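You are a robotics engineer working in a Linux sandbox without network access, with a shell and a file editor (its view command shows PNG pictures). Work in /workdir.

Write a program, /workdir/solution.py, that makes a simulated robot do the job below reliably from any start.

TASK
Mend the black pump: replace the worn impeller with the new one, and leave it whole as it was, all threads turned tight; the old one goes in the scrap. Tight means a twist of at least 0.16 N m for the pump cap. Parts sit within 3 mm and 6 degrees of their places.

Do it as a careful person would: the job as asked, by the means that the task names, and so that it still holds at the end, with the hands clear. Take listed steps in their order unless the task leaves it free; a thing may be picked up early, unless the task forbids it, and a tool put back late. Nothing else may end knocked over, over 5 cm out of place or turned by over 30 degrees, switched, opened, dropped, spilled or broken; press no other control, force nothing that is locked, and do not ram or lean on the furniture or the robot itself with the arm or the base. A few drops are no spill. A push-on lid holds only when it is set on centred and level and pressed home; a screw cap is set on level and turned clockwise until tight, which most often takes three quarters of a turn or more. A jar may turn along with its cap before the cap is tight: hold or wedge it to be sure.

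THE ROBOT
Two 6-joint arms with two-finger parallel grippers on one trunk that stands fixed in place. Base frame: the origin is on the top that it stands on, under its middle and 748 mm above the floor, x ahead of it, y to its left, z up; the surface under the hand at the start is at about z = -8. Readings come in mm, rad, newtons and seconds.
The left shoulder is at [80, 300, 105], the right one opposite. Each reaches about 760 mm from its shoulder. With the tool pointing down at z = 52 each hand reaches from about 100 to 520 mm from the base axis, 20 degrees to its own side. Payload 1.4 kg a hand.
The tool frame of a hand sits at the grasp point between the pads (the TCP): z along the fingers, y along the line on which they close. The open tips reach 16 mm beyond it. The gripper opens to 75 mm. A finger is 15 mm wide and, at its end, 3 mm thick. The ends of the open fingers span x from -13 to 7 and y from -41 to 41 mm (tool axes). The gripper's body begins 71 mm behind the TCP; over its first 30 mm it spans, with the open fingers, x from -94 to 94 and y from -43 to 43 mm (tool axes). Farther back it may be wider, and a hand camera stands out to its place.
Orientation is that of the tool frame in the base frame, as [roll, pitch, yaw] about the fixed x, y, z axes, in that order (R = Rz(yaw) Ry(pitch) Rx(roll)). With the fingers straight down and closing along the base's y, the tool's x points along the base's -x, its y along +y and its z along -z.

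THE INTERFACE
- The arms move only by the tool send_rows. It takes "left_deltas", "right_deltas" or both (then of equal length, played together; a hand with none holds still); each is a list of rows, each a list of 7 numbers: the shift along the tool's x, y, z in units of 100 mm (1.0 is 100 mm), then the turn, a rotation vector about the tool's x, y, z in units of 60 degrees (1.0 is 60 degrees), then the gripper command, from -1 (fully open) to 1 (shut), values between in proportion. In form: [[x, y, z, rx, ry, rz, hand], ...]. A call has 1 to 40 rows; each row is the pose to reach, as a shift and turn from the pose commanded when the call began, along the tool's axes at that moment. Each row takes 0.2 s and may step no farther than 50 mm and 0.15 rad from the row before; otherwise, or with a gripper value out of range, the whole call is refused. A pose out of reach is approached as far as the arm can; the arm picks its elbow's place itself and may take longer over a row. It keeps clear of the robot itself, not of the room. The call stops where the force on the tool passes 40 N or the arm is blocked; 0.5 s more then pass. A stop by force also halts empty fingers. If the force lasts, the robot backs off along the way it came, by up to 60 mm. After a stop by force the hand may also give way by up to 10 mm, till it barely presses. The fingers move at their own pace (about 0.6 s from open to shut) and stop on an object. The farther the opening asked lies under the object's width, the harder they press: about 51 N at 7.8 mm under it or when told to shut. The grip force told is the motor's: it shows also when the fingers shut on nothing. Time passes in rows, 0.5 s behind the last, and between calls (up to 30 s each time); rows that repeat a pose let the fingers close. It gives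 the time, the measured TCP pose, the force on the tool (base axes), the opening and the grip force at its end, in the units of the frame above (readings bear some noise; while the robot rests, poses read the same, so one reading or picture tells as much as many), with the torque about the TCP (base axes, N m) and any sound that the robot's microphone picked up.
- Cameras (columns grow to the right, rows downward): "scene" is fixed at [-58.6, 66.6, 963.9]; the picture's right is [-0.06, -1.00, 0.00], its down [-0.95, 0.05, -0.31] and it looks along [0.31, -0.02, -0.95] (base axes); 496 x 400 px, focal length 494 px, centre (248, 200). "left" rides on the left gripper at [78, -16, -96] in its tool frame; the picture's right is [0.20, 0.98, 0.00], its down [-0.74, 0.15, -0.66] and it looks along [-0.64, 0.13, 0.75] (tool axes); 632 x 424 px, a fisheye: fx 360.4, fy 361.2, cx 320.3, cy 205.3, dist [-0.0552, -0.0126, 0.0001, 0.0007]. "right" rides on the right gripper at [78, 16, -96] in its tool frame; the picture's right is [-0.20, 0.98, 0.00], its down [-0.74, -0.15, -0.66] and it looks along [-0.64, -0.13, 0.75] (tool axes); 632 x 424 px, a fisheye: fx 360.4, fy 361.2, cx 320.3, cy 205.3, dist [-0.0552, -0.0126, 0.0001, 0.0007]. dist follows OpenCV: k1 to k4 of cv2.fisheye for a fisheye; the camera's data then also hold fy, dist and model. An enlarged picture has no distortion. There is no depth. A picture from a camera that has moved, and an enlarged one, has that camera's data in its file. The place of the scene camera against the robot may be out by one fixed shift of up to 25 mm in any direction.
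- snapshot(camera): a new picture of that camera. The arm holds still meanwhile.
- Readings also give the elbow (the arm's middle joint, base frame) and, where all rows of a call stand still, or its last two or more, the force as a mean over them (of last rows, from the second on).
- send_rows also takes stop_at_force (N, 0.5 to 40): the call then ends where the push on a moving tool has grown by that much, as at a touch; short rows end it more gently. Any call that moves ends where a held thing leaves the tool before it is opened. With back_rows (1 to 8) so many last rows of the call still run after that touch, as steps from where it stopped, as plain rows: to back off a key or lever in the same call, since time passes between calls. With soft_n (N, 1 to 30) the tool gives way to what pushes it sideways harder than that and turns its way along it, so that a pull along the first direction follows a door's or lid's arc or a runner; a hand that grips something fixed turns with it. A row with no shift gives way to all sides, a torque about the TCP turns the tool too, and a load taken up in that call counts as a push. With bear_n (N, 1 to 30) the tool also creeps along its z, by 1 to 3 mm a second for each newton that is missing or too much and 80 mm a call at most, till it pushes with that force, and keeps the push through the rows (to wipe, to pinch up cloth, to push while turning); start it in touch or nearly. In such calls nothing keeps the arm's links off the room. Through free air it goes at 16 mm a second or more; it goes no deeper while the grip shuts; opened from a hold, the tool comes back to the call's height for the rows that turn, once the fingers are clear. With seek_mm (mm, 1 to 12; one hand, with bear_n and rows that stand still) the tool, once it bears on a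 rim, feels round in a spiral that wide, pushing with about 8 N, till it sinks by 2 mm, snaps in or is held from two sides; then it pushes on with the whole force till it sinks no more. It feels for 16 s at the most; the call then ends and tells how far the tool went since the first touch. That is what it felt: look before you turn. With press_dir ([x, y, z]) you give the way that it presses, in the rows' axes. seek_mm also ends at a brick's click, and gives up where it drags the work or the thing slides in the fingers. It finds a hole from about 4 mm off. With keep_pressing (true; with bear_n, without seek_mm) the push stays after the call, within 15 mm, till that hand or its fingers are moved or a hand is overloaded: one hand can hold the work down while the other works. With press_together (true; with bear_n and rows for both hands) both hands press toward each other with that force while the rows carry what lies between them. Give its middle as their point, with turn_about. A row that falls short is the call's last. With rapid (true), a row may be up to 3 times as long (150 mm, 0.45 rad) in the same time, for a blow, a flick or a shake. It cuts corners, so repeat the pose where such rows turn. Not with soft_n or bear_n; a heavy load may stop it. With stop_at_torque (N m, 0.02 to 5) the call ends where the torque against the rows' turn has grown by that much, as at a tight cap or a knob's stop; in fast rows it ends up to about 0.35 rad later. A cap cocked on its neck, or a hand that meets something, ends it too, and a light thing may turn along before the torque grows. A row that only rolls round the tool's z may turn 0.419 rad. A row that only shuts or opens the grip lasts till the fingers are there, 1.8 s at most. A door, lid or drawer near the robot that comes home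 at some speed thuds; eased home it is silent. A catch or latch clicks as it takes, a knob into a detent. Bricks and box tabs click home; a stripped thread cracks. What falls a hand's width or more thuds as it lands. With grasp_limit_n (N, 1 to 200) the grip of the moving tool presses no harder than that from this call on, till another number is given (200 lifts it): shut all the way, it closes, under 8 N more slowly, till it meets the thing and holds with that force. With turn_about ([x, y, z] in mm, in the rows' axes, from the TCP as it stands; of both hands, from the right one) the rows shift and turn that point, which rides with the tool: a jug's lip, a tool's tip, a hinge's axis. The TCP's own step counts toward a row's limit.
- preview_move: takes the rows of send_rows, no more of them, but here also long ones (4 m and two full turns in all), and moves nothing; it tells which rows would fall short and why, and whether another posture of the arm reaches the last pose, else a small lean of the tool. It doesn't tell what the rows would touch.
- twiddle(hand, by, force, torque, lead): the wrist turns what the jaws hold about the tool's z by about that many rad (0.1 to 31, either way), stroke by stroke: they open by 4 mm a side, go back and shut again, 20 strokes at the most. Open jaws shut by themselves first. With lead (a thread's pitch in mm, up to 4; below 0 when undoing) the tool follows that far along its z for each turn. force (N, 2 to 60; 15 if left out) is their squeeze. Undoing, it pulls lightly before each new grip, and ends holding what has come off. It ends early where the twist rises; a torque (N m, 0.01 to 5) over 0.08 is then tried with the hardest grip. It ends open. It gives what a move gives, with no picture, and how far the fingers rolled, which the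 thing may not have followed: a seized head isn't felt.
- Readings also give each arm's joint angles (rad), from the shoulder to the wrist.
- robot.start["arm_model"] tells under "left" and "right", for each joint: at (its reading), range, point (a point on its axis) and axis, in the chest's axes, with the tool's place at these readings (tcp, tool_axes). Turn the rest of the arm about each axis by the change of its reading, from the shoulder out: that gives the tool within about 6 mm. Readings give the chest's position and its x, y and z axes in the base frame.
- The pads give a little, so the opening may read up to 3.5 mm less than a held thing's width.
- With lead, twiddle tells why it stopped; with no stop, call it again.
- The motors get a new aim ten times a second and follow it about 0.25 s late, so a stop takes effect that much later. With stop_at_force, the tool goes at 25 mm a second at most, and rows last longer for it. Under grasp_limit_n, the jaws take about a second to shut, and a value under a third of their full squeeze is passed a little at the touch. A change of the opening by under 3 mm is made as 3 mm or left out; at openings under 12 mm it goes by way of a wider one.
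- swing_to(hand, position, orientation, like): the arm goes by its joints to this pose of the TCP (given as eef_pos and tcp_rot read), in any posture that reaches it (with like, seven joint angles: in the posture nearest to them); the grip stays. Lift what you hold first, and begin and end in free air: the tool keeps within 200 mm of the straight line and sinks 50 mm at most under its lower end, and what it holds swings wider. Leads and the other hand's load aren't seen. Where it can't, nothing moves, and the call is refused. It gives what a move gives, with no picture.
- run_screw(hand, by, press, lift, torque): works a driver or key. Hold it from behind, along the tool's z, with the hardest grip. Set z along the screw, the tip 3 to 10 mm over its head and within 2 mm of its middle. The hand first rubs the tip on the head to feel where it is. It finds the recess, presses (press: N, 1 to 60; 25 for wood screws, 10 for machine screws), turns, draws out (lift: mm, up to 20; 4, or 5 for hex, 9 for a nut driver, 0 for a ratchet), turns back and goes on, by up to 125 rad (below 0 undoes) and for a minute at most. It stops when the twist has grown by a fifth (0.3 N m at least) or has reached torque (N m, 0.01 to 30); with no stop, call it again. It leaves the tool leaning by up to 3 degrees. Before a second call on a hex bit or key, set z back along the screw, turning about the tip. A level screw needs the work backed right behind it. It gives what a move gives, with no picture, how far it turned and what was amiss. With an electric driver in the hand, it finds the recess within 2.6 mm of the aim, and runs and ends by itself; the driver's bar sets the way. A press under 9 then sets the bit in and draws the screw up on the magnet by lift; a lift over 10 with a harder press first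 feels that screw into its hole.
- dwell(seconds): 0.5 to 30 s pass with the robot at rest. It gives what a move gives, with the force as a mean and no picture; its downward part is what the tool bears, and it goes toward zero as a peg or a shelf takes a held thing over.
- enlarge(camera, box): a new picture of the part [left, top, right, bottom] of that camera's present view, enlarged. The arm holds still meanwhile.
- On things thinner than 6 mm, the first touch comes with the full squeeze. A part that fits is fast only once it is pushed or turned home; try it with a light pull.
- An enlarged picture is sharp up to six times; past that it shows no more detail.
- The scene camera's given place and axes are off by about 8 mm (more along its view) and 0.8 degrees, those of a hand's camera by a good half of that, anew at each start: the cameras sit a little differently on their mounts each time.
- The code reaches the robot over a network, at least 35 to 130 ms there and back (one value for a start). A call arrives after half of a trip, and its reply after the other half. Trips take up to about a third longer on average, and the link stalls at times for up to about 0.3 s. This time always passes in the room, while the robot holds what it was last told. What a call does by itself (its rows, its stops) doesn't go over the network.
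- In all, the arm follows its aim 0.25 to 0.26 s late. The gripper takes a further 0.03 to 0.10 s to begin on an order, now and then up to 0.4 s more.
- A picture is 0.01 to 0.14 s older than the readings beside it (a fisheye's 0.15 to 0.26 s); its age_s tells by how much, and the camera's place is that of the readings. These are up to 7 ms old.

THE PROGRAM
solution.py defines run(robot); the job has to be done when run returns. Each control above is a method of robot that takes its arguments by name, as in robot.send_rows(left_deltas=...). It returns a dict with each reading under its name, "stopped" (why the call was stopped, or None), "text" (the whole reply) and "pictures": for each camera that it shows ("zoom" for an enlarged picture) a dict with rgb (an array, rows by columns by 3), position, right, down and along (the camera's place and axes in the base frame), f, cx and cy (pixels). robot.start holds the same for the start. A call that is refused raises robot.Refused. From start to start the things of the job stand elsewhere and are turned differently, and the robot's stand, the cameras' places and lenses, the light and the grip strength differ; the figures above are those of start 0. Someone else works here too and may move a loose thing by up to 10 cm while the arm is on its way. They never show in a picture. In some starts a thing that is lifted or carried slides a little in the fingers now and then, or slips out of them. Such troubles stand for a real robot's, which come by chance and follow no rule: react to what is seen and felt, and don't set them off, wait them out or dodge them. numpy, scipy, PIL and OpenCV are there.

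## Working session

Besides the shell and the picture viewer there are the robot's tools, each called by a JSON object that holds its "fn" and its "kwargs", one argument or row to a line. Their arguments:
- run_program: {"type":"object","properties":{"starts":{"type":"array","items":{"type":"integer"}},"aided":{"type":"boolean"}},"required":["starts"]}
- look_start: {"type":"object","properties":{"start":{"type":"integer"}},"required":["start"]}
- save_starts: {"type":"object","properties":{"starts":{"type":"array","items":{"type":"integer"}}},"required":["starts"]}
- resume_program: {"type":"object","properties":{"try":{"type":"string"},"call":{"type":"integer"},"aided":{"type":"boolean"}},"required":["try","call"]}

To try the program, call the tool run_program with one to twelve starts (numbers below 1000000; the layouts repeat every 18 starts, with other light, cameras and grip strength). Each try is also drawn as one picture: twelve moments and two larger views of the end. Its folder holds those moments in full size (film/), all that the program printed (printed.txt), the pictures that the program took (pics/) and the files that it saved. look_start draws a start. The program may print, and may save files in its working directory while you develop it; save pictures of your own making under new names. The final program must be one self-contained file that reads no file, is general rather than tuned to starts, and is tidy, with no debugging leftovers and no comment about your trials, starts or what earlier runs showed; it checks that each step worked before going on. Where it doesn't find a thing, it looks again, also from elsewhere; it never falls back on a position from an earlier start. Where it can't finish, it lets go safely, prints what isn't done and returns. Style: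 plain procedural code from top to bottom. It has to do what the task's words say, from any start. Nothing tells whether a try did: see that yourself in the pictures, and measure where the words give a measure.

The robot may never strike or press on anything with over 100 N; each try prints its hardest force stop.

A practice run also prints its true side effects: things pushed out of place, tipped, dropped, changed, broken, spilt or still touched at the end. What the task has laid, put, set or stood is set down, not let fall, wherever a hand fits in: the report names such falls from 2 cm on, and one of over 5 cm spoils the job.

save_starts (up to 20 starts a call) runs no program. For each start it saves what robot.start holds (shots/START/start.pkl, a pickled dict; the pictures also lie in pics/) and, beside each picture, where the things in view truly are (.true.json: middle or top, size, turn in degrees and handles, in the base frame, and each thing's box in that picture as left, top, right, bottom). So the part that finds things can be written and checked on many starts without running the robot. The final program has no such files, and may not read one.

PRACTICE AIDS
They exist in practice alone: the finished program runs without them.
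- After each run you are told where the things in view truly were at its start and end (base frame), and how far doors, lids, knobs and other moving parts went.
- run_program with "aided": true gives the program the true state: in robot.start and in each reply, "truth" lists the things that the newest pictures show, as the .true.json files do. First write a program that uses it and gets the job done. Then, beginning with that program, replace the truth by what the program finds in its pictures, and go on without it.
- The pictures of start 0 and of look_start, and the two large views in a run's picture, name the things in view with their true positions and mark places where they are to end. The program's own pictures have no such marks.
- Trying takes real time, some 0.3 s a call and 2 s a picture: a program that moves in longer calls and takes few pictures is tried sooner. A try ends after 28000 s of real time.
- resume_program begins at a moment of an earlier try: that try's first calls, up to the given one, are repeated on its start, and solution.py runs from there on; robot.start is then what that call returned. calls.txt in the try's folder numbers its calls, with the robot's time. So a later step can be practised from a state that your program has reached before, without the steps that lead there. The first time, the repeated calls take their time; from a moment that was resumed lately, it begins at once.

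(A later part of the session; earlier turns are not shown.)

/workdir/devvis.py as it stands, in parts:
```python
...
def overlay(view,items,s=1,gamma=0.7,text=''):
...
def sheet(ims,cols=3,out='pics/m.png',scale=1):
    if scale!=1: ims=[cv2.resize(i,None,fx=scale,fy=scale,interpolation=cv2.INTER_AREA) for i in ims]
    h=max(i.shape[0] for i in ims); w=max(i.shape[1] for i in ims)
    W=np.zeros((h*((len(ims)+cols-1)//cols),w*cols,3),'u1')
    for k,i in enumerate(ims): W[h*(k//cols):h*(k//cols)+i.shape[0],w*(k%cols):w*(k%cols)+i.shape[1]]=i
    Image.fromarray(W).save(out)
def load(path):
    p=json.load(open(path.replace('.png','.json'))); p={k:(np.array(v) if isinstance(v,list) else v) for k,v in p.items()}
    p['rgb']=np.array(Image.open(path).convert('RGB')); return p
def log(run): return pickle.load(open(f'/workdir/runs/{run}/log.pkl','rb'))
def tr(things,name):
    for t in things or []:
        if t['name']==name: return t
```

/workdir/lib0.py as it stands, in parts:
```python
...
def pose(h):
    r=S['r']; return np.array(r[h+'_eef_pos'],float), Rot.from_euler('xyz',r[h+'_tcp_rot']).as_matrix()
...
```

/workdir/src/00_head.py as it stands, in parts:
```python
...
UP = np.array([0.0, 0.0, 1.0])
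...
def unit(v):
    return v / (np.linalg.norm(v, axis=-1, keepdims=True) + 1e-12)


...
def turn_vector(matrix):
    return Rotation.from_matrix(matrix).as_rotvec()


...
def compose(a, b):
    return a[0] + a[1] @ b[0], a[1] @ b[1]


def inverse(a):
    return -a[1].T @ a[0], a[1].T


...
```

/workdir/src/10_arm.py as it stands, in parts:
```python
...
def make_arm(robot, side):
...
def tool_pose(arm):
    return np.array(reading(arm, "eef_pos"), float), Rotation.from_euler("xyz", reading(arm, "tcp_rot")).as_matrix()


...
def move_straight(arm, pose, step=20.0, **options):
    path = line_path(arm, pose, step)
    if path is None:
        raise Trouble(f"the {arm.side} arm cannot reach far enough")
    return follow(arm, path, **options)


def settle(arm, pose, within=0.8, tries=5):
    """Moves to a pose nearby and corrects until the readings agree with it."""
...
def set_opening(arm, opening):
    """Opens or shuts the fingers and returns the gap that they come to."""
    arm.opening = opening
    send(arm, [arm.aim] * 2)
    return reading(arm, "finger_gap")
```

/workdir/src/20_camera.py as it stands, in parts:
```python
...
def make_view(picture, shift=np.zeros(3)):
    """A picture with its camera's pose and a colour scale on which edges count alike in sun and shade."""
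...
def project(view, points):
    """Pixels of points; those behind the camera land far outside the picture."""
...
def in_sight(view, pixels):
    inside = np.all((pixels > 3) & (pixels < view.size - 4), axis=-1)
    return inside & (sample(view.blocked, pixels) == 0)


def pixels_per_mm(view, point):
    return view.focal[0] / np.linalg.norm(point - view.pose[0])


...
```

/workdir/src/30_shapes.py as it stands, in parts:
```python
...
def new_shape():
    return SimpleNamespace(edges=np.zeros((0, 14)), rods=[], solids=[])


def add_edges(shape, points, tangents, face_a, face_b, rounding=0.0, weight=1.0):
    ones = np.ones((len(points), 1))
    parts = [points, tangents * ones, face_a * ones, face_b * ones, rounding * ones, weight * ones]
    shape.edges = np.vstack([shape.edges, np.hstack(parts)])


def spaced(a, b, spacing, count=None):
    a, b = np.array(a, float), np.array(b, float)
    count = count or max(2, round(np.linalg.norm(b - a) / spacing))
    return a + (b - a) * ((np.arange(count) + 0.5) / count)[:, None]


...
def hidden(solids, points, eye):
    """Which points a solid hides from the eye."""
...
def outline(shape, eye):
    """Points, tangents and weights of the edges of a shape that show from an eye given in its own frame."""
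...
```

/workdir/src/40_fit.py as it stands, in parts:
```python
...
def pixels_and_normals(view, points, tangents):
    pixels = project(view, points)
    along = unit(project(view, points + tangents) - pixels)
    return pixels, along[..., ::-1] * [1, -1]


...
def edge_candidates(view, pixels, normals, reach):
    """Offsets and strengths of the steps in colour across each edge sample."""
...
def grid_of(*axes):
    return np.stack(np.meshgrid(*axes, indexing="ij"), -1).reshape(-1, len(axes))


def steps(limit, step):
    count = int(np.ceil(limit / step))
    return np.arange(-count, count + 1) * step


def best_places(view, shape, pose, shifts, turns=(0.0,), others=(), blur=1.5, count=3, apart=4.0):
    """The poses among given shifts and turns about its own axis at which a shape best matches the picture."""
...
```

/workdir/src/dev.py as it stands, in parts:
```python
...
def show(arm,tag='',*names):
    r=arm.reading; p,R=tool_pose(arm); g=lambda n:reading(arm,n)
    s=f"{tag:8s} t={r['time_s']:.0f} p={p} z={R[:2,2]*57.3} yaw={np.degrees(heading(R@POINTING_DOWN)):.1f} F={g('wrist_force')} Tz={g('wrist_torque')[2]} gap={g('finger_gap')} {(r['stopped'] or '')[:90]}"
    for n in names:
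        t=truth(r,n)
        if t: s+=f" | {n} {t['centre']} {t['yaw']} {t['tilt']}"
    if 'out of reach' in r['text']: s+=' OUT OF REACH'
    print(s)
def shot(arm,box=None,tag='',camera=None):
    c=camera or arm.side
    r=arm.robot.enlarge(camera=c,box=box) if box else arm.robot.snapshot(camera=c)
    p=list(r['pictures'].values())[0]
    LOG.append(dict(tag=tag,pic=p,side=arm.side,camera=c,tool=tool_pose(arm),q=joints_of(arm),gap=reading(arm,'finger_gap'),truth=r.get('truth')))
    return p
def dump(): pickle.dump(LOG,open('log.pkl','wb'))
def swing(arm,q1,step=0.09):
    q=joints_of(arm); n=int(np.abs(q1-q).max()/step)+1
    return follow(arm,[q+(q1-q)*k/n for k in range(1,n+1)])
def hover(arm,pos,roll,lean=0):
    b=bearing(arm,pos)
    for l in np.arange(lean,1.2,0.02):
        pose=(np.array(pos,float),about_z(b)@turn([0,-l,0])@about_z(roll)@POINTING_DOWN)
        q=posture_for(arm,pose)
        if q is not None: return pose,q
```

View /workdir/pics/m.png

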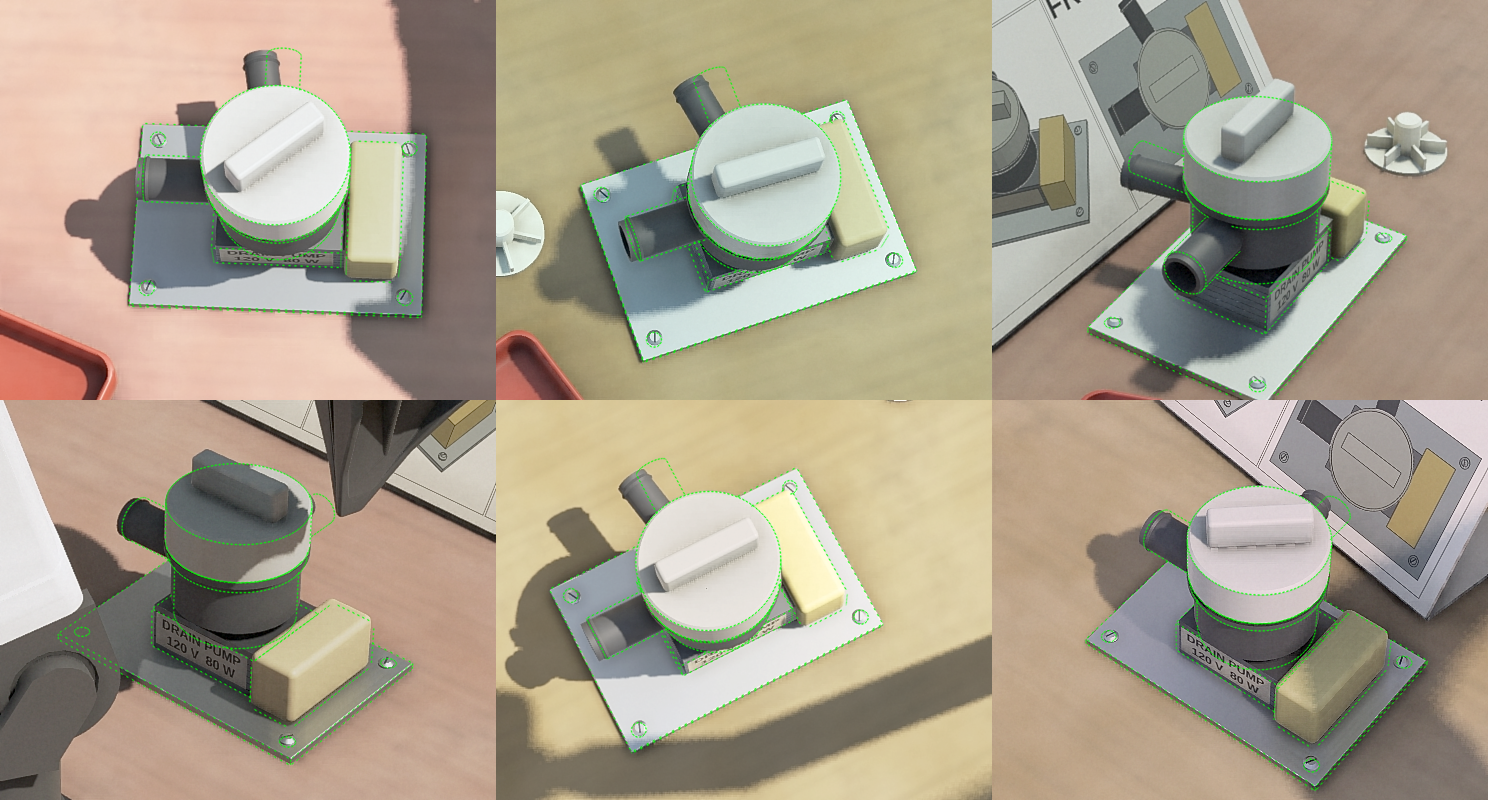

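```bash
cd /workdir; cat > t.py <<'E'
from mdl import *
ims=[]
for s in (0,6):
    L=[e for e in log(f'011_start{s}') if e['tag']=='fing']
    for e in (L[0],L[2],L[4]):
        v=make_view(e['pic']); im=overlay(v,[],gamma=0.5)
        g=e['gap']/2
        for sg in (1,-1):
            for a,b,col in (([7,g*sg,16],[-13,g*sg,16],(0,255,0)),([0,g*sg,0],[0,g*sg,16],(255,0,0))):
                P=spaced(a,b,1)@e['tool'][1].T+e['tool'][0]
                for u in project(v,P): cv2.circle(im,tuple(np.round(u).astype(int)),1,col,-1)
        ims.append(im); print(im.shape, (v.pose[0]-e['tool'][0])@e['tool'][1],e['gap'])
sheet(ims,scale=0.85)
E
python3 t.py
```

```text
(632, 632, 3) [ 77.48 -15.89 -95.84] 75.0
(632, 632, 3) [ 77.3  -15.78 -95.97] 20.0
(632, 632, 3) [ 77.3  -15.78 -95.97] 0.0
(632, 632, 3) [ 78.11  15.93 -96.47] 75.0
(632, 632, 3) [ 78.59  16.16 -96.43] 20.0
(632, 632, 3) [ 78.52  16.18 -96.43] 0.0
```

View /workdir/pics/m.png

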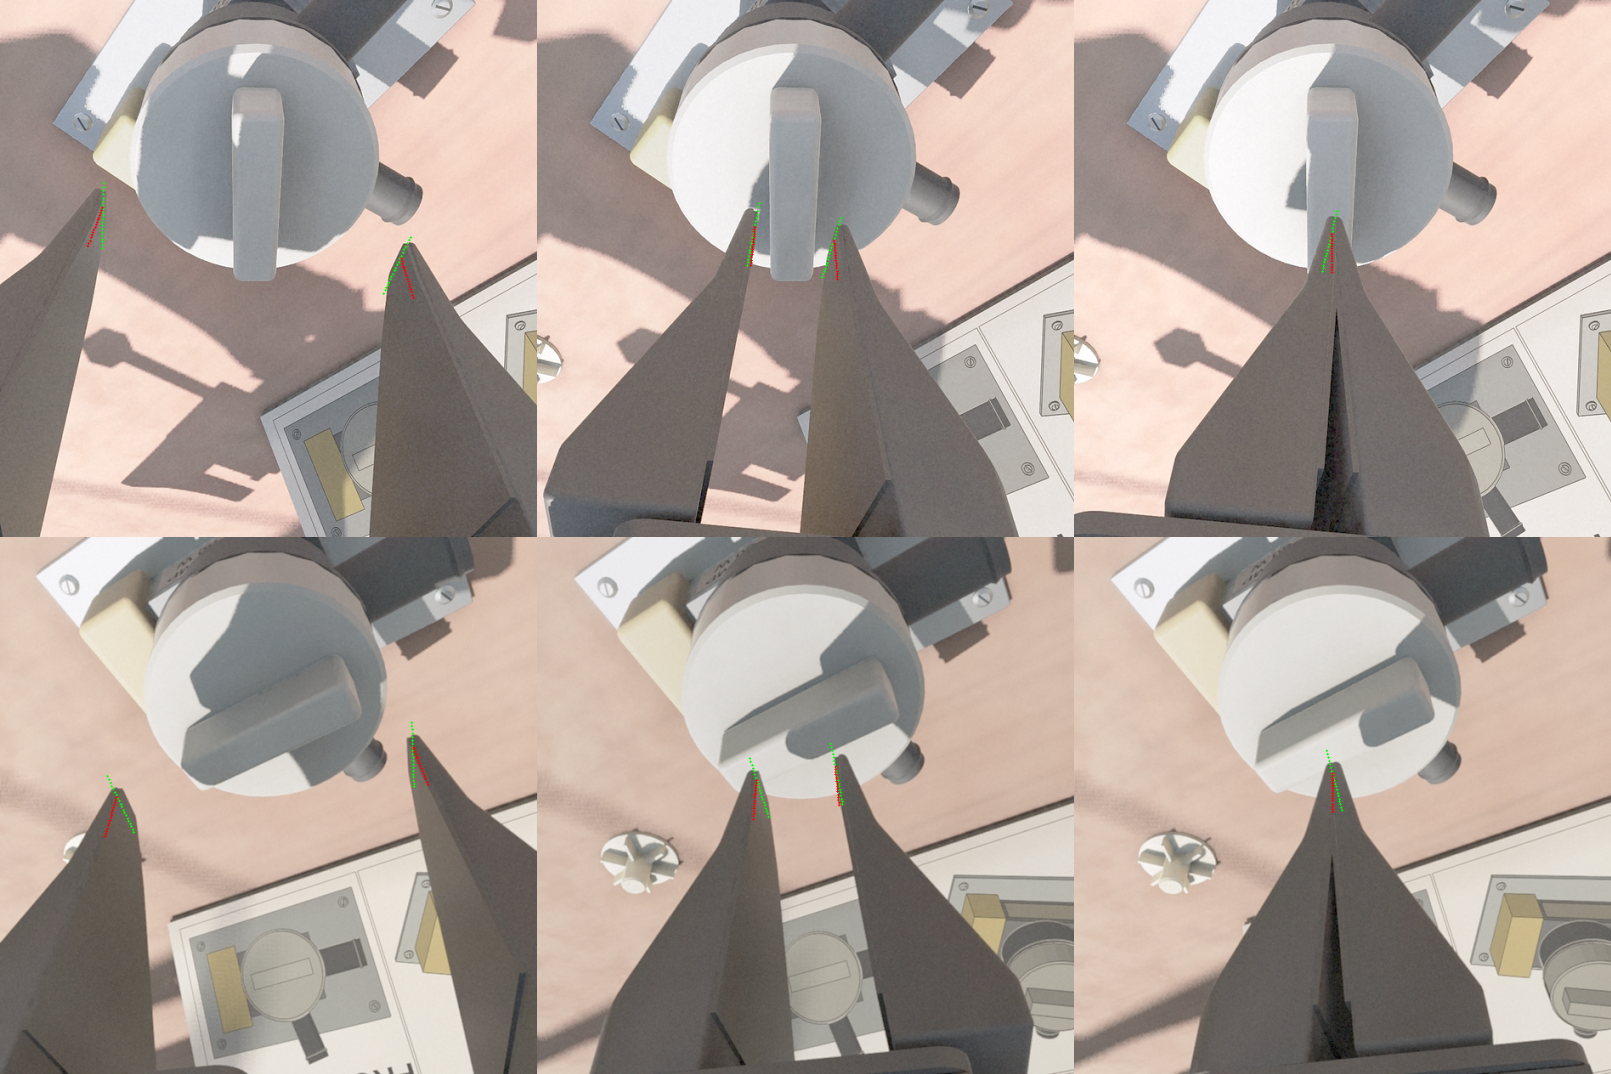

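```bash
cd /workdir; cat >> devvis.py <<'E'
def bundle(make,D,free,obs,rounds=(3,2,1.2,0.7,0.5,0.4,0.3),sig=3.0,verbose=True):
    """obs: list of dict(view,pose,args,slack,prior,others); refines D and the poses"""
    D=dict(D)
    for wmm in rounds:
        H=np.eye(len(free))/sig**2; g=np.zeros(len(free)); shares=[]
        cache={}
        for o in obs:
            key=o.get('args',())
            if key not in cache:
                base=make(D,*key); alts=[]
                for k in free:
                    for eps in (0.01,-0.01):
                        s=make({**D,k:D[k]+eps},*key)
                        if len(s.edges)==len(base.edges) and [len(r[0]) for r in s.rods]==[len(r[0]) for r in base.rods]: break
                    s.solids=[]; alts.append((s,eps))
                cache[key]=base,alts
            base,alts=cache[key]; v=o['view']
            o['pose'],sh=fit(v,base,o['pose'],reach=max(wmm*1.5,1),slack=o['slack'],prior=o.get('prior'),others=o.get('others',())); shares.append(sh); o['share']=sh
            pose=o['pose']; eye=(v.pose[0]-pose[0])@pose[1]
            P0,T,W=outline(base,eye); P=P0@pose[1].T+pose[0]; T=T@pose[1].T
            keep=(W>0)&in_sight(v,project(v,P))
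            for other,(origin,axes) in o.get('others',()): keep&=~hidden(other.solids,(P-origin)@axes,(v.pose[0]-origin)@axes)
            P,T,W=P[keep],T[keep],W[keep]
            if len(P)<12: continue
            px,n=pixels_and_normals(v,P,T); width=max(0.8,wmm*pixels_per_mm(v,pose[0]))
            off,st=edge_candidates(v,px,n,int(2.5*width+2))
            sl=np.stack([((project(v,P+0.1*e)-px)*n).sum(1)*10 for e in np.eye(3)],1)
            Jp=np.hstack([sl,np.cross(P-pose[0],sl)])
            Jd=np.stack([np.clip((((outline(s,eye)[0]-P0)[keep]@pose[1].T)*sl).sum(1)/eps,-20,20) for s,eps in alts],1)
            lk=st*np.exp(-0.5*(off/width)**2); tot=lk.sum(1); tg=(lk*off).sum(1)/(tot+1e-9); w=W*tot/(tot+0.15)/width**2/9
            pr=o.get('prior') or pose; K=1/np.array(o['slack'])**2
            A=Jp.T@(Jp*w[:,None])+np.diag(K); B=Jp.T@(Jd*w[:,None]); a=Jp.T@(w*tg)-K*np.r_[pose[0]-pr[0],turn_vector(pose[1]@pr[1].T)]
            H+=Jd.T@(Jd*w[:,None])-B.T@np.linalg.solve(A,B); g+=Jd.T@(w*tg)-B.T@np.linalg.solve(A,a)
        st=np.clip(1.4*np.linalg.solve(H,g),-2*wmm,2*wmm)
        for k,x in zip(free,st): D[k]+=x
        if verbose: print(wmm,'share %.3f'%np.mean(shares),'step %.2f'%np.abs(st).max())
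    sd=np.sqrt(np.diag(np.linalg.inv(H)))
    print(' '.join(f'{k}={D[k]:.2f}({s:.2f})' for k,s in zip(free,sd)))
    return D
E
cat >> mdl.py <<'E'
F0=dict(n0=4.,f0=-11.,t0=2.5,z1=-8.,n1=5.,f1=-21.,t1=7.,z2=-50.,n2=10.,f2=-45.,t2=27.,z0=16.)
def stations(D):
    d=SimpleNamespace(**D); return [(d.z0,d.n0,d.f0,d.t0),(d.z1,d.n1,d.f1,d.t1),(d.z2,d.n2,d.f2,d.t2)]
def corners(D,gap,sg):
    return np.array([[[n,sg*gap/2,z],[n,sg*(gap/2+t),z],[f,sg*(gap/2+t),z],[f,sg*gap/2,z]] for z,n,f,t in stations(D)])
def fingers(D,gap):
    s=new_shape()
    for sg in (1,-1):
        C=corners(D,gap,sg)
        for lo,hi in zip(C[:-1],C[1:]):
            nrm=[sg*unit(np.cross(hi[k]-lo[k],lo[(k+1)%4]-lo[k])) for k in range(4)]
            mid=(lo.mean(0)+hi.mean(0))/2
            nrm=[n*np.sign(n@(lo[k]-mid)) for k,n in enumerate(nrm)]
            for k in range(4):
                if gap>3 or k in (1,2): add_edges(s,spaced(lo[k],hi[k],0,14),unit(hi[k]-lo[k]),nrm[k-1],nrm[k])
            if lo is C[0] or np.all(lo==C[0]):
                for k in range(4): add_edges(s,spaced(lo[k],lo[(k+1)%4],0,(3,6)[k%2]),unit(lo[(k+1)%4]-lo[k]),UP,nrm[k])
    # outline only
    return s
def only_outline(s,eye):
    e=s.edges; sight=eye-e[:,:3]
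    e[:,13]*=((e[:,6:9]*sight).sum(1)>0)!=((e[:,9:12]*sight).sum(1)>0); return s
def block(view,tool,gap,D=F0,grow=3):
    for sg in (1,-1):
        C=corners(D,gap,sg); C=np.vstack([C,[C[2]+[0,0,-25]]])
        for lo,hi in zip(C[:-1],C[1:]):
            P=np.vstack([lo+(hi-lo)*t for t in (0,.5,1)])@tool[1].T+tool[0]
            hull=cv2.convexHull(np.round(project(view,P)).astype(np.int32))
            cv2.fillConvexPoly(view.blocked,hull,255); cv2.polylines(view.blocked,[hull],True,255,2*grow)
E
cat > t.py <<'E'
from mdl import *
obs=[]
for s in (0,2,3,6,8,13):
    for e in [e for e in log(f'011_start{s}') if e['tag']=='fing'][:5]:
        v=make_view(e['pic']); obs.append(dict(view=v,pose=e['tool'],prior=e['tool'],args=(e['gap'],e['side']),slack=(3,3,3,.005,.005,.005),s=s))
mk=lambda D,g,side: only_outline(fingers(D,g),np.array([78,-16 if side=='left' else 16,-96]))
D=bundle(mk,F0,['n0','f0','t0','z1','n1','f1','t1','n2','f2','t2'],obs,rounds=(3,3,3,2,2,1.5,1,1,0.7,0.5,0.4,0.3,0.3))
pickle.dump(D,open('F.pkl','wb'))
for o in obs: 
    d=compose(inverse(o['prior']),o['pose']); print(o['s'],o['args'],d[0],np.degrees(turn_vector(d[1])),'%.2f'%o['share'])
sheet([overlay(o['view'],[(mk(D,*o['args']),o['pose'])]) for o in (obs[0],obs[2],obs[4],obs[15],obs[17],obs[19])],scale=0.8)
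E
python3 t.py
```

```text
3 share 0.420 step 2.35
3 share 0.377 step 1.77
3 share 0.378 step 1.71
2 share 0.386 step 1.40
2 share 0.427 step 1.30
1.5 share 0.455 step 1.53
1 share 0.496 step 2.00
1 share 0.524 step 1.68
0.7 share 0.531 step 1.40
0.5 share 0.546 step 1.00
0.4 share 0.557 step 0.61
0.3 share 0.567 step 0.31
0.3 share 0.577 step 0.21
n0=3.80(0.55) f0=-5.97(0.81) t0=-0.31(0.10) z1=2.03(0.65) n1=5.31(0.61) f1=-18.96(0.81) t1=1.45(0.16) n2=4.41(0.67) f2=-48.54(0.98) t2=23.73(0.32)
0 (75.0, 'left') [-1.26  0.11  2.83] [-0.07 -0.02  0.08] 0.65
0 (40.0, 'left') [-1.36  0.19  2.93] [0.05 0.01 0.08] 0.70
0 (20.0, 'left') [-1.12  0.12  2.38] [0.1  0.03 0.01] 0.65
0 (12.0, 'left') [-0.6   0.02  1.65] [ 0.11  0.03 -0.03] 0.63
0 (0.0, 'left') [0.69 1.44 0.83] [-0.1  -0.04  0.02] 0.55
2 (75.0, 'right') [1.65 2.82 0.49] [ 0.09 -0.02 -0.06] 0.53
2 (40.1, 'right') [2.75 2.73 1.34] [ 0.09  0.04 -0.03] 0.69
2 (19.9, 'right') [ 3.99  2.86 -0.64] [0.17 0.05 0.12] 0.71
2 (12.0, 'right') [ 0.97  2.5  -0.49] [-0.1  -0.02  0.18] 0.48
2 (0.0, 'right') [1.09 2.55 1.19] [ 0.04 -0.   -0.  ] 0.47
3 (75.1, 'right') [ 2.19  2.39 -3.93] [ 0.13 -0.02 -0.14] 0.65
3 (40.0, 'right') [ 2.3   2.4  -3.82] [ 0.03 -0.03 -0.12] 0.69
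3 (20.0, 'right') [ 1.97  2.11 -3.  ] [ 0.02 -0.03  0.07] 0.71
3 (12.1, 'right') [ 0.55  1.52 -1.72] [-0.02  0.    0.08] 0.71
3 (0.0, 'right') [-1.82  1.17 -1.46] [-0.01  0.07 -0.  ] 0.49
6 (75.0, 'right') [-1.88 -1.16 -0.  ] [ 0.21  0.01 -0.2 ] 0.52
6 (40.0, 'right') [ 0.72  2.54 -2.55] [ 0.08 -0.06 -0.01] 0.58
6 (20.0, 'right') [-3.8   0.2   3.71] [-0.11  0.03 -0.09] 0.70
6 (12.0, 'right') [-2.59  0.51  1.94] [-0.15 -0.01 -0.01] 0.69
6 (0.0, 'right') [-0.72 -0.82  0.35] [ 0.12 -0.1  -0.01] 0.52
8 (75.1, 'left') [-1.49  4.76  1.16] [-0.11  0.02  0.11] 0.71
8 (40.1, 'left') [ 3.99  1.78 -6.62] [-0.17  0.02  0.01] 0.66
8 (20.1, 'left') [-0.99  4.69  0.3 ] [-0.1   0.03  0.05] 0.70
8 (11.9, 'left') [ 0.08  4.41 -1.15] [-0.1  -0.05 -0.08] 0.69
8 (0.0, 'left') [-0.21  2.87 -0.12] [ 0.11 -0.1  -0.  ] 0.47
13 (75.0, 'left') [-2.8   2.73  0.35] [ 0.02 -0.   -0.01] 0.27
13 (40.0, 'left') [ 1.52 -0.03 -2.43] [-0.03  0.06  0.  ] 0.43
13 (20.1, 'left') [-0.64  0.87 -0.25] [ 0.09 -0.01 -0.03] 0.35
13 (12.1, 'left') [-1.63  1.07 -0.44] [-0.13 -0.02  0.03] 0.37
13 (0.0, 'left') [-2.37  3.63 -2.47] [ 0.03  0.01 -0.01] 0.36
```

View /workdir/pics/m.png

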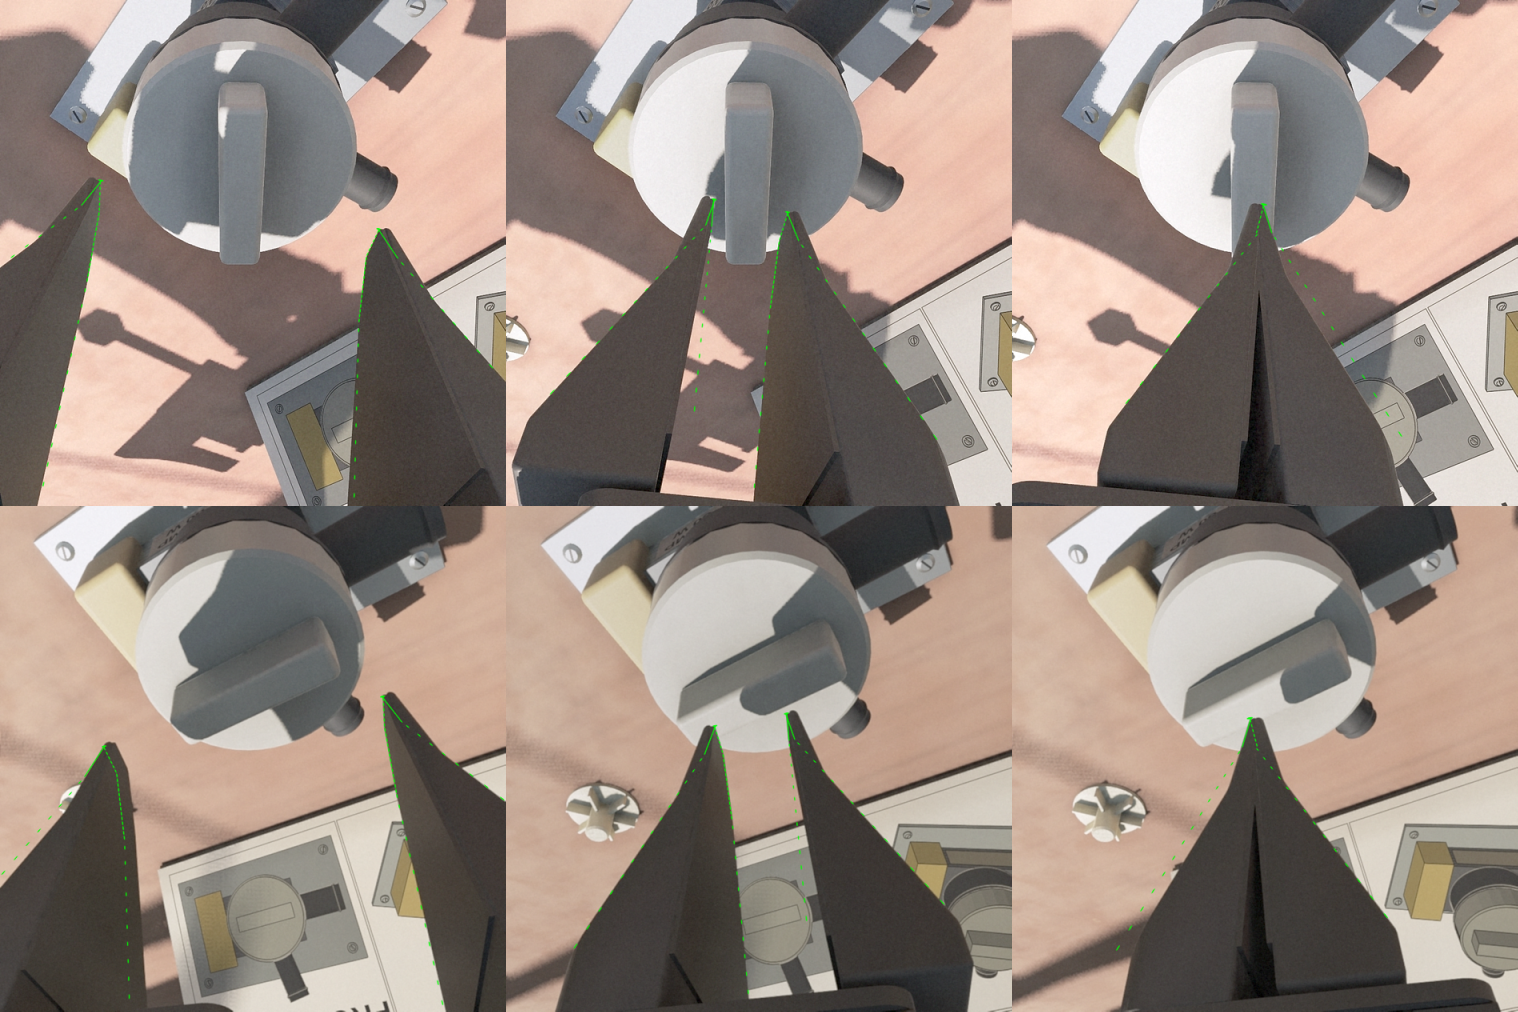

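```bash
cd /workdir; cat >> mdl.py <<'E'
G0=dict(n0=3.,n1=4.,n2=4.,t0=2.3,t1=7.,t2=25.,zb=-8.,f0=-9.,f1=-21.,f2=-48.,zf=0.,b0=3.,b1=4.,b2=4.)
def fing2(D,gap,side):
    d=SimpleNamespace(**D); s=new_shape(); ey=-16 if side=='left' else 16; X=np.array([1.,0,0])
    for sg in (1,-1):
        pt=lambda x,t,z: np.array([x,sg*(gap/2+t),z])
        lines=[(pt(d.b0,d.t0,15.5),pt(d.b1,d.t1,d.zb),14),(pt(d.b1,d.t1,d.zb),pt(d.b2,d.t2,-45),14),(pt(d.n0,0.3,16),pt(d.b0,d.t0-.3,16),5)]
        if gap/2>sg*ey+2: lines+=[(pt(d.n0,0,16),pt(d.f0,0,16),8),(pt(d.f0,0,16),pt(d.f1,0,d.zf),8),(pt(d.f1,0,d.zf),pt(d.f2,0,-45),14)]
        elif gap>5: lines+=[(pt(d.n0,0,15.5),pt(d.n1,0,-8),14),(pt(d.n1,0,-8),pt(d.n2,0,-45),14)]
        for a,b,n in lines: add_edges(s,spaced(a,b,0,n),unit(b-a),X,X)
    return s
E
cat > t.py <<'E'
from mdl import *
obs=[]
for s in (0,2,3,6,8,13):
    for e in [e for e in log(f'011_start{s}') if e['tag']=='fing'][:4]:
        v=make_view(e['pic']); obs.append(dict(view=v,pose=e['tool'],prior=e['tool'],args=(e['gap'],e['side']),slack=(3,3,3,.005,.005,.005),s=s))
mk=fing2
for o in obs:
    o['pose']=best_places(o['view'],mk(G0,*o['args']),o['pose'],grid_of(*[steps(8,1)]*3),blur=0.7)[0][0]
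D=bundle(mk,G0,list(G0),obs,rounds=(1.5,1.5,1,1,1,0.7,0.7,0.5,0.5,0.4,0.3,0.3,.3,.3),verbose=False)
pickle.dump(D,open('F.pkl','wb'))
for o in obs: 
    d=compose(inverse(o['prior']),o['pose']); print(o['s'],o['args'],d[0],np.degrees(turn_vector(d[1])),'%.2f'%o['share'])
sheet([overlay(o['view'],[(mk(D,*o['args']),o['pose'])]) for o in (obs[0],obs[2],obs[12],obs[14],obs[20],obs[22])],scale=0.7)
E
python3 t.py
```

```text
n0=5.43(0.60) n1=-12.60(1.57) n2=-9.25(1.61) t0=2.61(0.13) t1=7.46(0.22) t2=21.54(0.37) zb=-11.27(0.70) f0=-5.27(1.00) f1=-19.70(1.48) f2=-44.57(0.95) zf=-0.37(2.05) b0=6.06(0.58) b1=6.00(0.62) b2=6.13(0.70)
0 (75.0, 'left') [-2.61  0.15  2.42] [-0.   -0.05  0.04] 0.81
0 (40.0, 'left') [-2.47  0.12  2.17] [0.08 0.05 0.07] 0.83
0 (20.0, 'left') [-1.88 -0.07  1.01] [ 0.15  0.04 -0.02] 0.78
0 (12.0, 'left') [-1.08 -0.26 -0.19] [ 0.17 -0.   -0.1 ] 0.75
2 (75.0, 'right') [1.53 2.79 1.18] [ 0.04  0.01 -0.04] 0.84
2 (40.1, 'right') [1.57 2.79 0.72] [ 0.05  0.06 -0.  ] 0.87
2 (19.9, 'right') [ 2.53  2.84 -0.79] [0.11 0.02 0.09] 0.85
2 (12.0, 'right') [ 2.44  2.87 -0.35] [0.14 0.03 0.06] 0.77
3 (75.1, 'right') [ 0.98  2.43 -4.27] [ 0.1  -0.02 -0.12] 0.86
3 (40.0, 'right') [ 1.11  2.42 -4.33] [ 0.02  0.03 -0.1 ] 0.86
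3 (20.0, 'right') [ 1.15  2.23 -4.08] [-0.01 -0.    0.03] 0.83
3 (12.1, 'right') [-0.13  1.64 -3.02] [-0.    0.02  0.07] 0.81
6 (75.0, 'right') [-6.75 -0.24  5.42] [-0.03  0.01 -0.1 ] 0.84
6 (40.0, 'right') [-6.12  0.05  4.64] [-0.12  0.03 -0.09] 0.86
6 (20.0, 'right') [-5.02  0.28  3.04] [-0.17 -0.01 -0.05] 0.84
6 (12.0, 'right') [-3.72  0.59  1.15] [-0.16 -0.04  0.04] 0.80
8 (75.1, 'left') [-2.85  4.74  0.89] [-0.08 -0.    0.08] 0.85
8 (40.1, 'left') [-2.77  4.62  0.69] [-0.08  0.02  0.09] 0.87
8 (20.1, 'left') [-1.83  4.45 -0.92] [-0.02  0.03  0.02] 0.84
8 (11.9, 'left') [-1.    4.28 -1.97] [-0.07 -0.05 -0.1 ] 0.83
13 (75.0, 'left') [3.72 5.02 5.38] [-0.12  0.    0.04] 0.49
13 (40.0, 'left') [ 7.47  5.92 -0.59] [-0.18 -0.1   0.01] 0.82
13 (20.1, 'left') [ 7.92  5.67 -1.38] [-0.16 -0.04 -0.05] 0.82
13 (12.1, 'left') [ 7.43  5.83 -0.49] [-0.2  -0.08 -0.16] 0.78
```

View /workdir/pics/m.png

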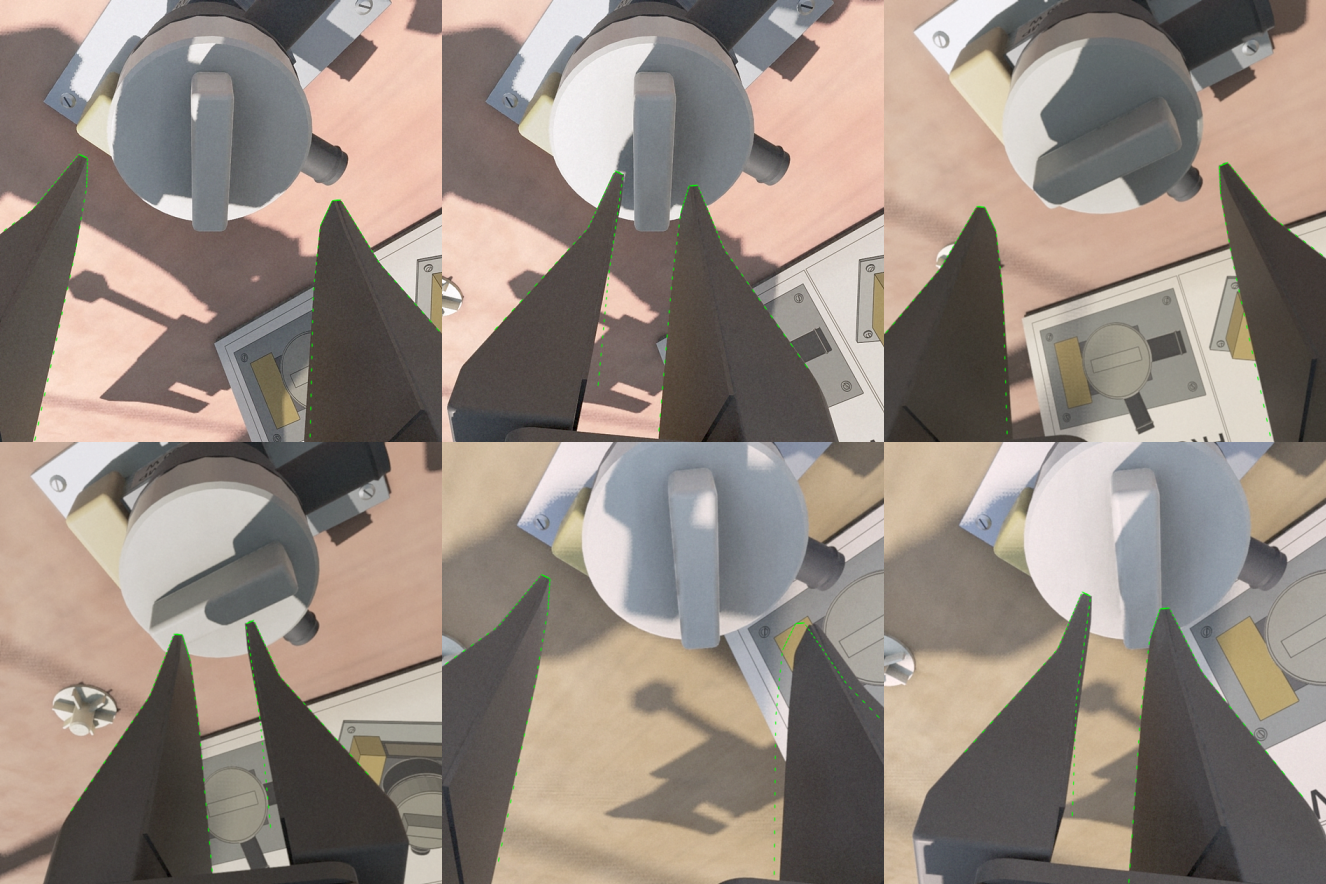

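```bash
cd /workdir; tail -4 runs/008_start0/calls.txt
cat > e8.py <<'E'
def run(robot):
    st=pickle.load(open('/workdir/shots/0/start.pkl','rb')) if False else None
    arm=make_arm(robot,'left'); arm.opening=0
    ZB=[130,0,510,255]
    def go(a,pos,roll,lean=0):
        pose,q=hover(a,np.array(pos,float),roll,lean); swing(a,q); settle(a,pose,1.5,2)
    go(arm,[200,250,100],0); shot(arm,ZB,'held worn'); go(arm,[195,250,45],0); shot(arm,ZB,'held worn')
    p,R=tool_pose(arm); move_straight(arm,(p-[0,0,40],R),step=4,free=False,stop_at_force=6); show(arm,'tray','worn impeller')
    set_opening(arm,40); p,R=tool_pose(arm); move_straight(arm,(p+[0,0,50],R)); shot(arm,ZB,'tray')
    for roll in (0,1,-1): go(arm,[195,250,120],roll); shot(arm,None,'tray')
    for g in (75,40):
        set_opening(arm,g); shot(arm,[170,90,480,298],'fing')
    for xy,tag,z in (([324,221],'strainer',50),([408,302],'cap',70)):
        for roll in (0,1,-1): go(arm,[*xy,z+20],roll); go(arm,[*xy,z],roll); shot(arm,[200,0,460,230],tag)
        go(arm,[*xy,130],0)
    for roll,z,l in ((0,125,0),(0.9,100,0),(1.8,125,0),(0.5,150,.3),(-0.9,105,0),(-1.8,125,0),(-0.4,140,0.5),(0,140,0)):
        go(arm,[287,86,z],roll,l); shot(arm,ZB,'empty')
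    go(arm,[250,300,150],0)
    arm=make_arm(robot,'right')
    go(arm,[300,-250,130],0)
    for g in (75,40):
        set_opening(arm,g); shot(arm,[170,90,480,298],'fing')
    for roll,z in ((0,100),(0,50),(1,60),(-1,50),(-0.5,130)): go(arm,[253,-163,z],roll); shot(arm,[200,0,460,230],'new')
    for roll,z,l in ((0,125,0),(1.2,105,0),(-1.2,105,0)):
        go(arm,[287,86,z],roll,l); shot(arm,ZB,'empty')
    dump()
E
cat src/00_head.py src/10_arm.py src/dev.py e8.py > solution.py
```

```text
154 208.8 s send_rows
155 209.0 s enlarge
156 209.1 s snapshot
157 209.3 s enlarge
```

{"fn": "resume_program", "kwargs": {
  "try": "008_start0",
  "call": 154,
  "aided": true
}}

```text
start 0: the program ran to its end; ended at 367 s after 133 calls; force stops 0; side effects: none; picture: runs/012_start0/film.png
truly, at the start (base frame, mm): new impeller middle [253.0, -163.0, 4.0], turned 133.0 degrees; pump cap middle [287.0, 86.0, 86.0], turned -56.0 degrees; scrap tray top [191.0, 251.0, -4.0], turned -117.0 degrees; scrap middle [191.0, 251.0, 5.0], turned -117.0 degrees; leaflet middle [571.0, 74.0, 125.0], turned -102.0 degrees
truly, at the end (base frame, mm): new impeller middle [253.0, -163.0, 4.0], turned 133.0 degrees; coin strainer middle [324.0, 221.0, 2.0], turned -61.0 degrees; pump cap middle [436.0, 380.0, 14.0], turned -5.0 degrees; worn impeller middle [207.0, 254.0, 8.0], turned -83.0 degrees; scrap tray top [191.0, 251.0, -4.0], turned -117.0 degrees; scrap middle [191.0, 251.0, 5.0], turned -117.0 degrees; leaflet middle [571.0, 74.0, 125.0], turned -102.0 degrees
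tray     t=217 p=[199.8 253.6  67.6] z=[0.2 0.1] yaw=-21.6 F=[-0.5, 0.3, 2.0] Tz=0.08 gap=14.4  | worn impeller [203.0, 254.0, 50.0] -83.0 1 OUT OF REACH
```

```bash
cd /workdir; cat > t.py <<'E'
from mdl import *
L=log('012_start0')
for e in L: 
    c=tr(e['truth'],'pump cap'); print(e['tag'],e['tool'][0].round(),e['q'],c and c['centre'])
sheet([overlay(make_view(e['pic']),[],text=e['tag']) for e in L if e['tag'] in('cap','strainer','tray','new')][:12],cols=4,scale=0.55)
E
python3 t.py | head -20
```

```text
held worn [202. 253. 100.] [ 0.33 -0.32  2.19  1.26  1.57 -0.03] [408.0, 302.0, 14.0]
held worn [200. 254.  68.] [ 0.34 -0.3   2.31  1.13  1.57 -0.04] [408.0, 302.0, 14.0]
tray [204. 252. 114.] [ 0.34 -0.31  2.13  1.31  1.57 -0.04] [408.0, 302.0, 14.0]
tray [194. 251. 119.] [ 0.35 -0.33  2.12  1.35  1.57 -0.  ] [408.0, 302.0, 14.0]
tray [193. 250. 119.] [ 0.14 -0.4   2.16  1.38  1.57  0.79] [408.0, 302.0, 14.0]
tray [195. 250. 121.] [ 0.58 -0.4   2.16  1.38  1.58 -0.79] [408.0, 302.0, 14.0]
fing [195. 251. 122.] [ 0.58 -0.41  2.16  1.38  1.58 -0.79] [408.0, 302.0, 14.0]
fing [195. 251. 122.] [ 0.58 -0.41  2.16  1.38  1.58 -0.79] [408.0, 302.0, 14.0]
strainer [324. 220.  50.] [0.3  0.22 1.88 1.04 1.57 0.  ] [408.0, 302.0, 14.0]
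strainer [324. 221.  50.] [0.17 0.15 1.96 1.03 1.57 0.88] [408.0, 302.0, 14.0]
strainer [324. 220.  50.] [ 0.42  0.16  1.96  1.02  1.57 -0.88] [408.0, 302.0, 14.0]
cap [410. 302.  70.] [-0.01  0.48  1.44  1.21  1.57  0.  ] [436.0, 380.0, 14.0]
cap [409. 302.  70.] [-0.11  0.4   1.55  1.18  1.57  0.91] [436.0, 380.0, 14.0]
cap [408. 302.  69.] [ 0.09  0.4   1.56  1.18  1.57 -0.9 ] [436.0, 380.0, 14.0]
empty [286.  85. 124.] [0.76 0.32 1.45 1.37 1.57 0.  ] [436.0, 380.0, 14.0]
empty [288.  87. 100.] [0.65 0.26 1.63 1.25 1.57 0.8 ] [436.0, 380.0, 14.0]
empty [286.  86. 125.] [0.62 0.12 1.7  1.32 1.57 1.67] [436.0, 380.0, 14.0]
empty [287.  86. 151.] [0.69 0.02 1.7  1.12 1.55 0.43] [436.0, 380.0, 14.0]
empty [288.  85. 106.] [ 0.86  0.26  1.61  1.26  1.57 -0.78] [436.0, 380.0, 14.0]
empty [287.  86. 124.] [ 0.9   0.13  1.69  1.33  1.57 -1.67] [436.0, 380.0, 14.0]
```

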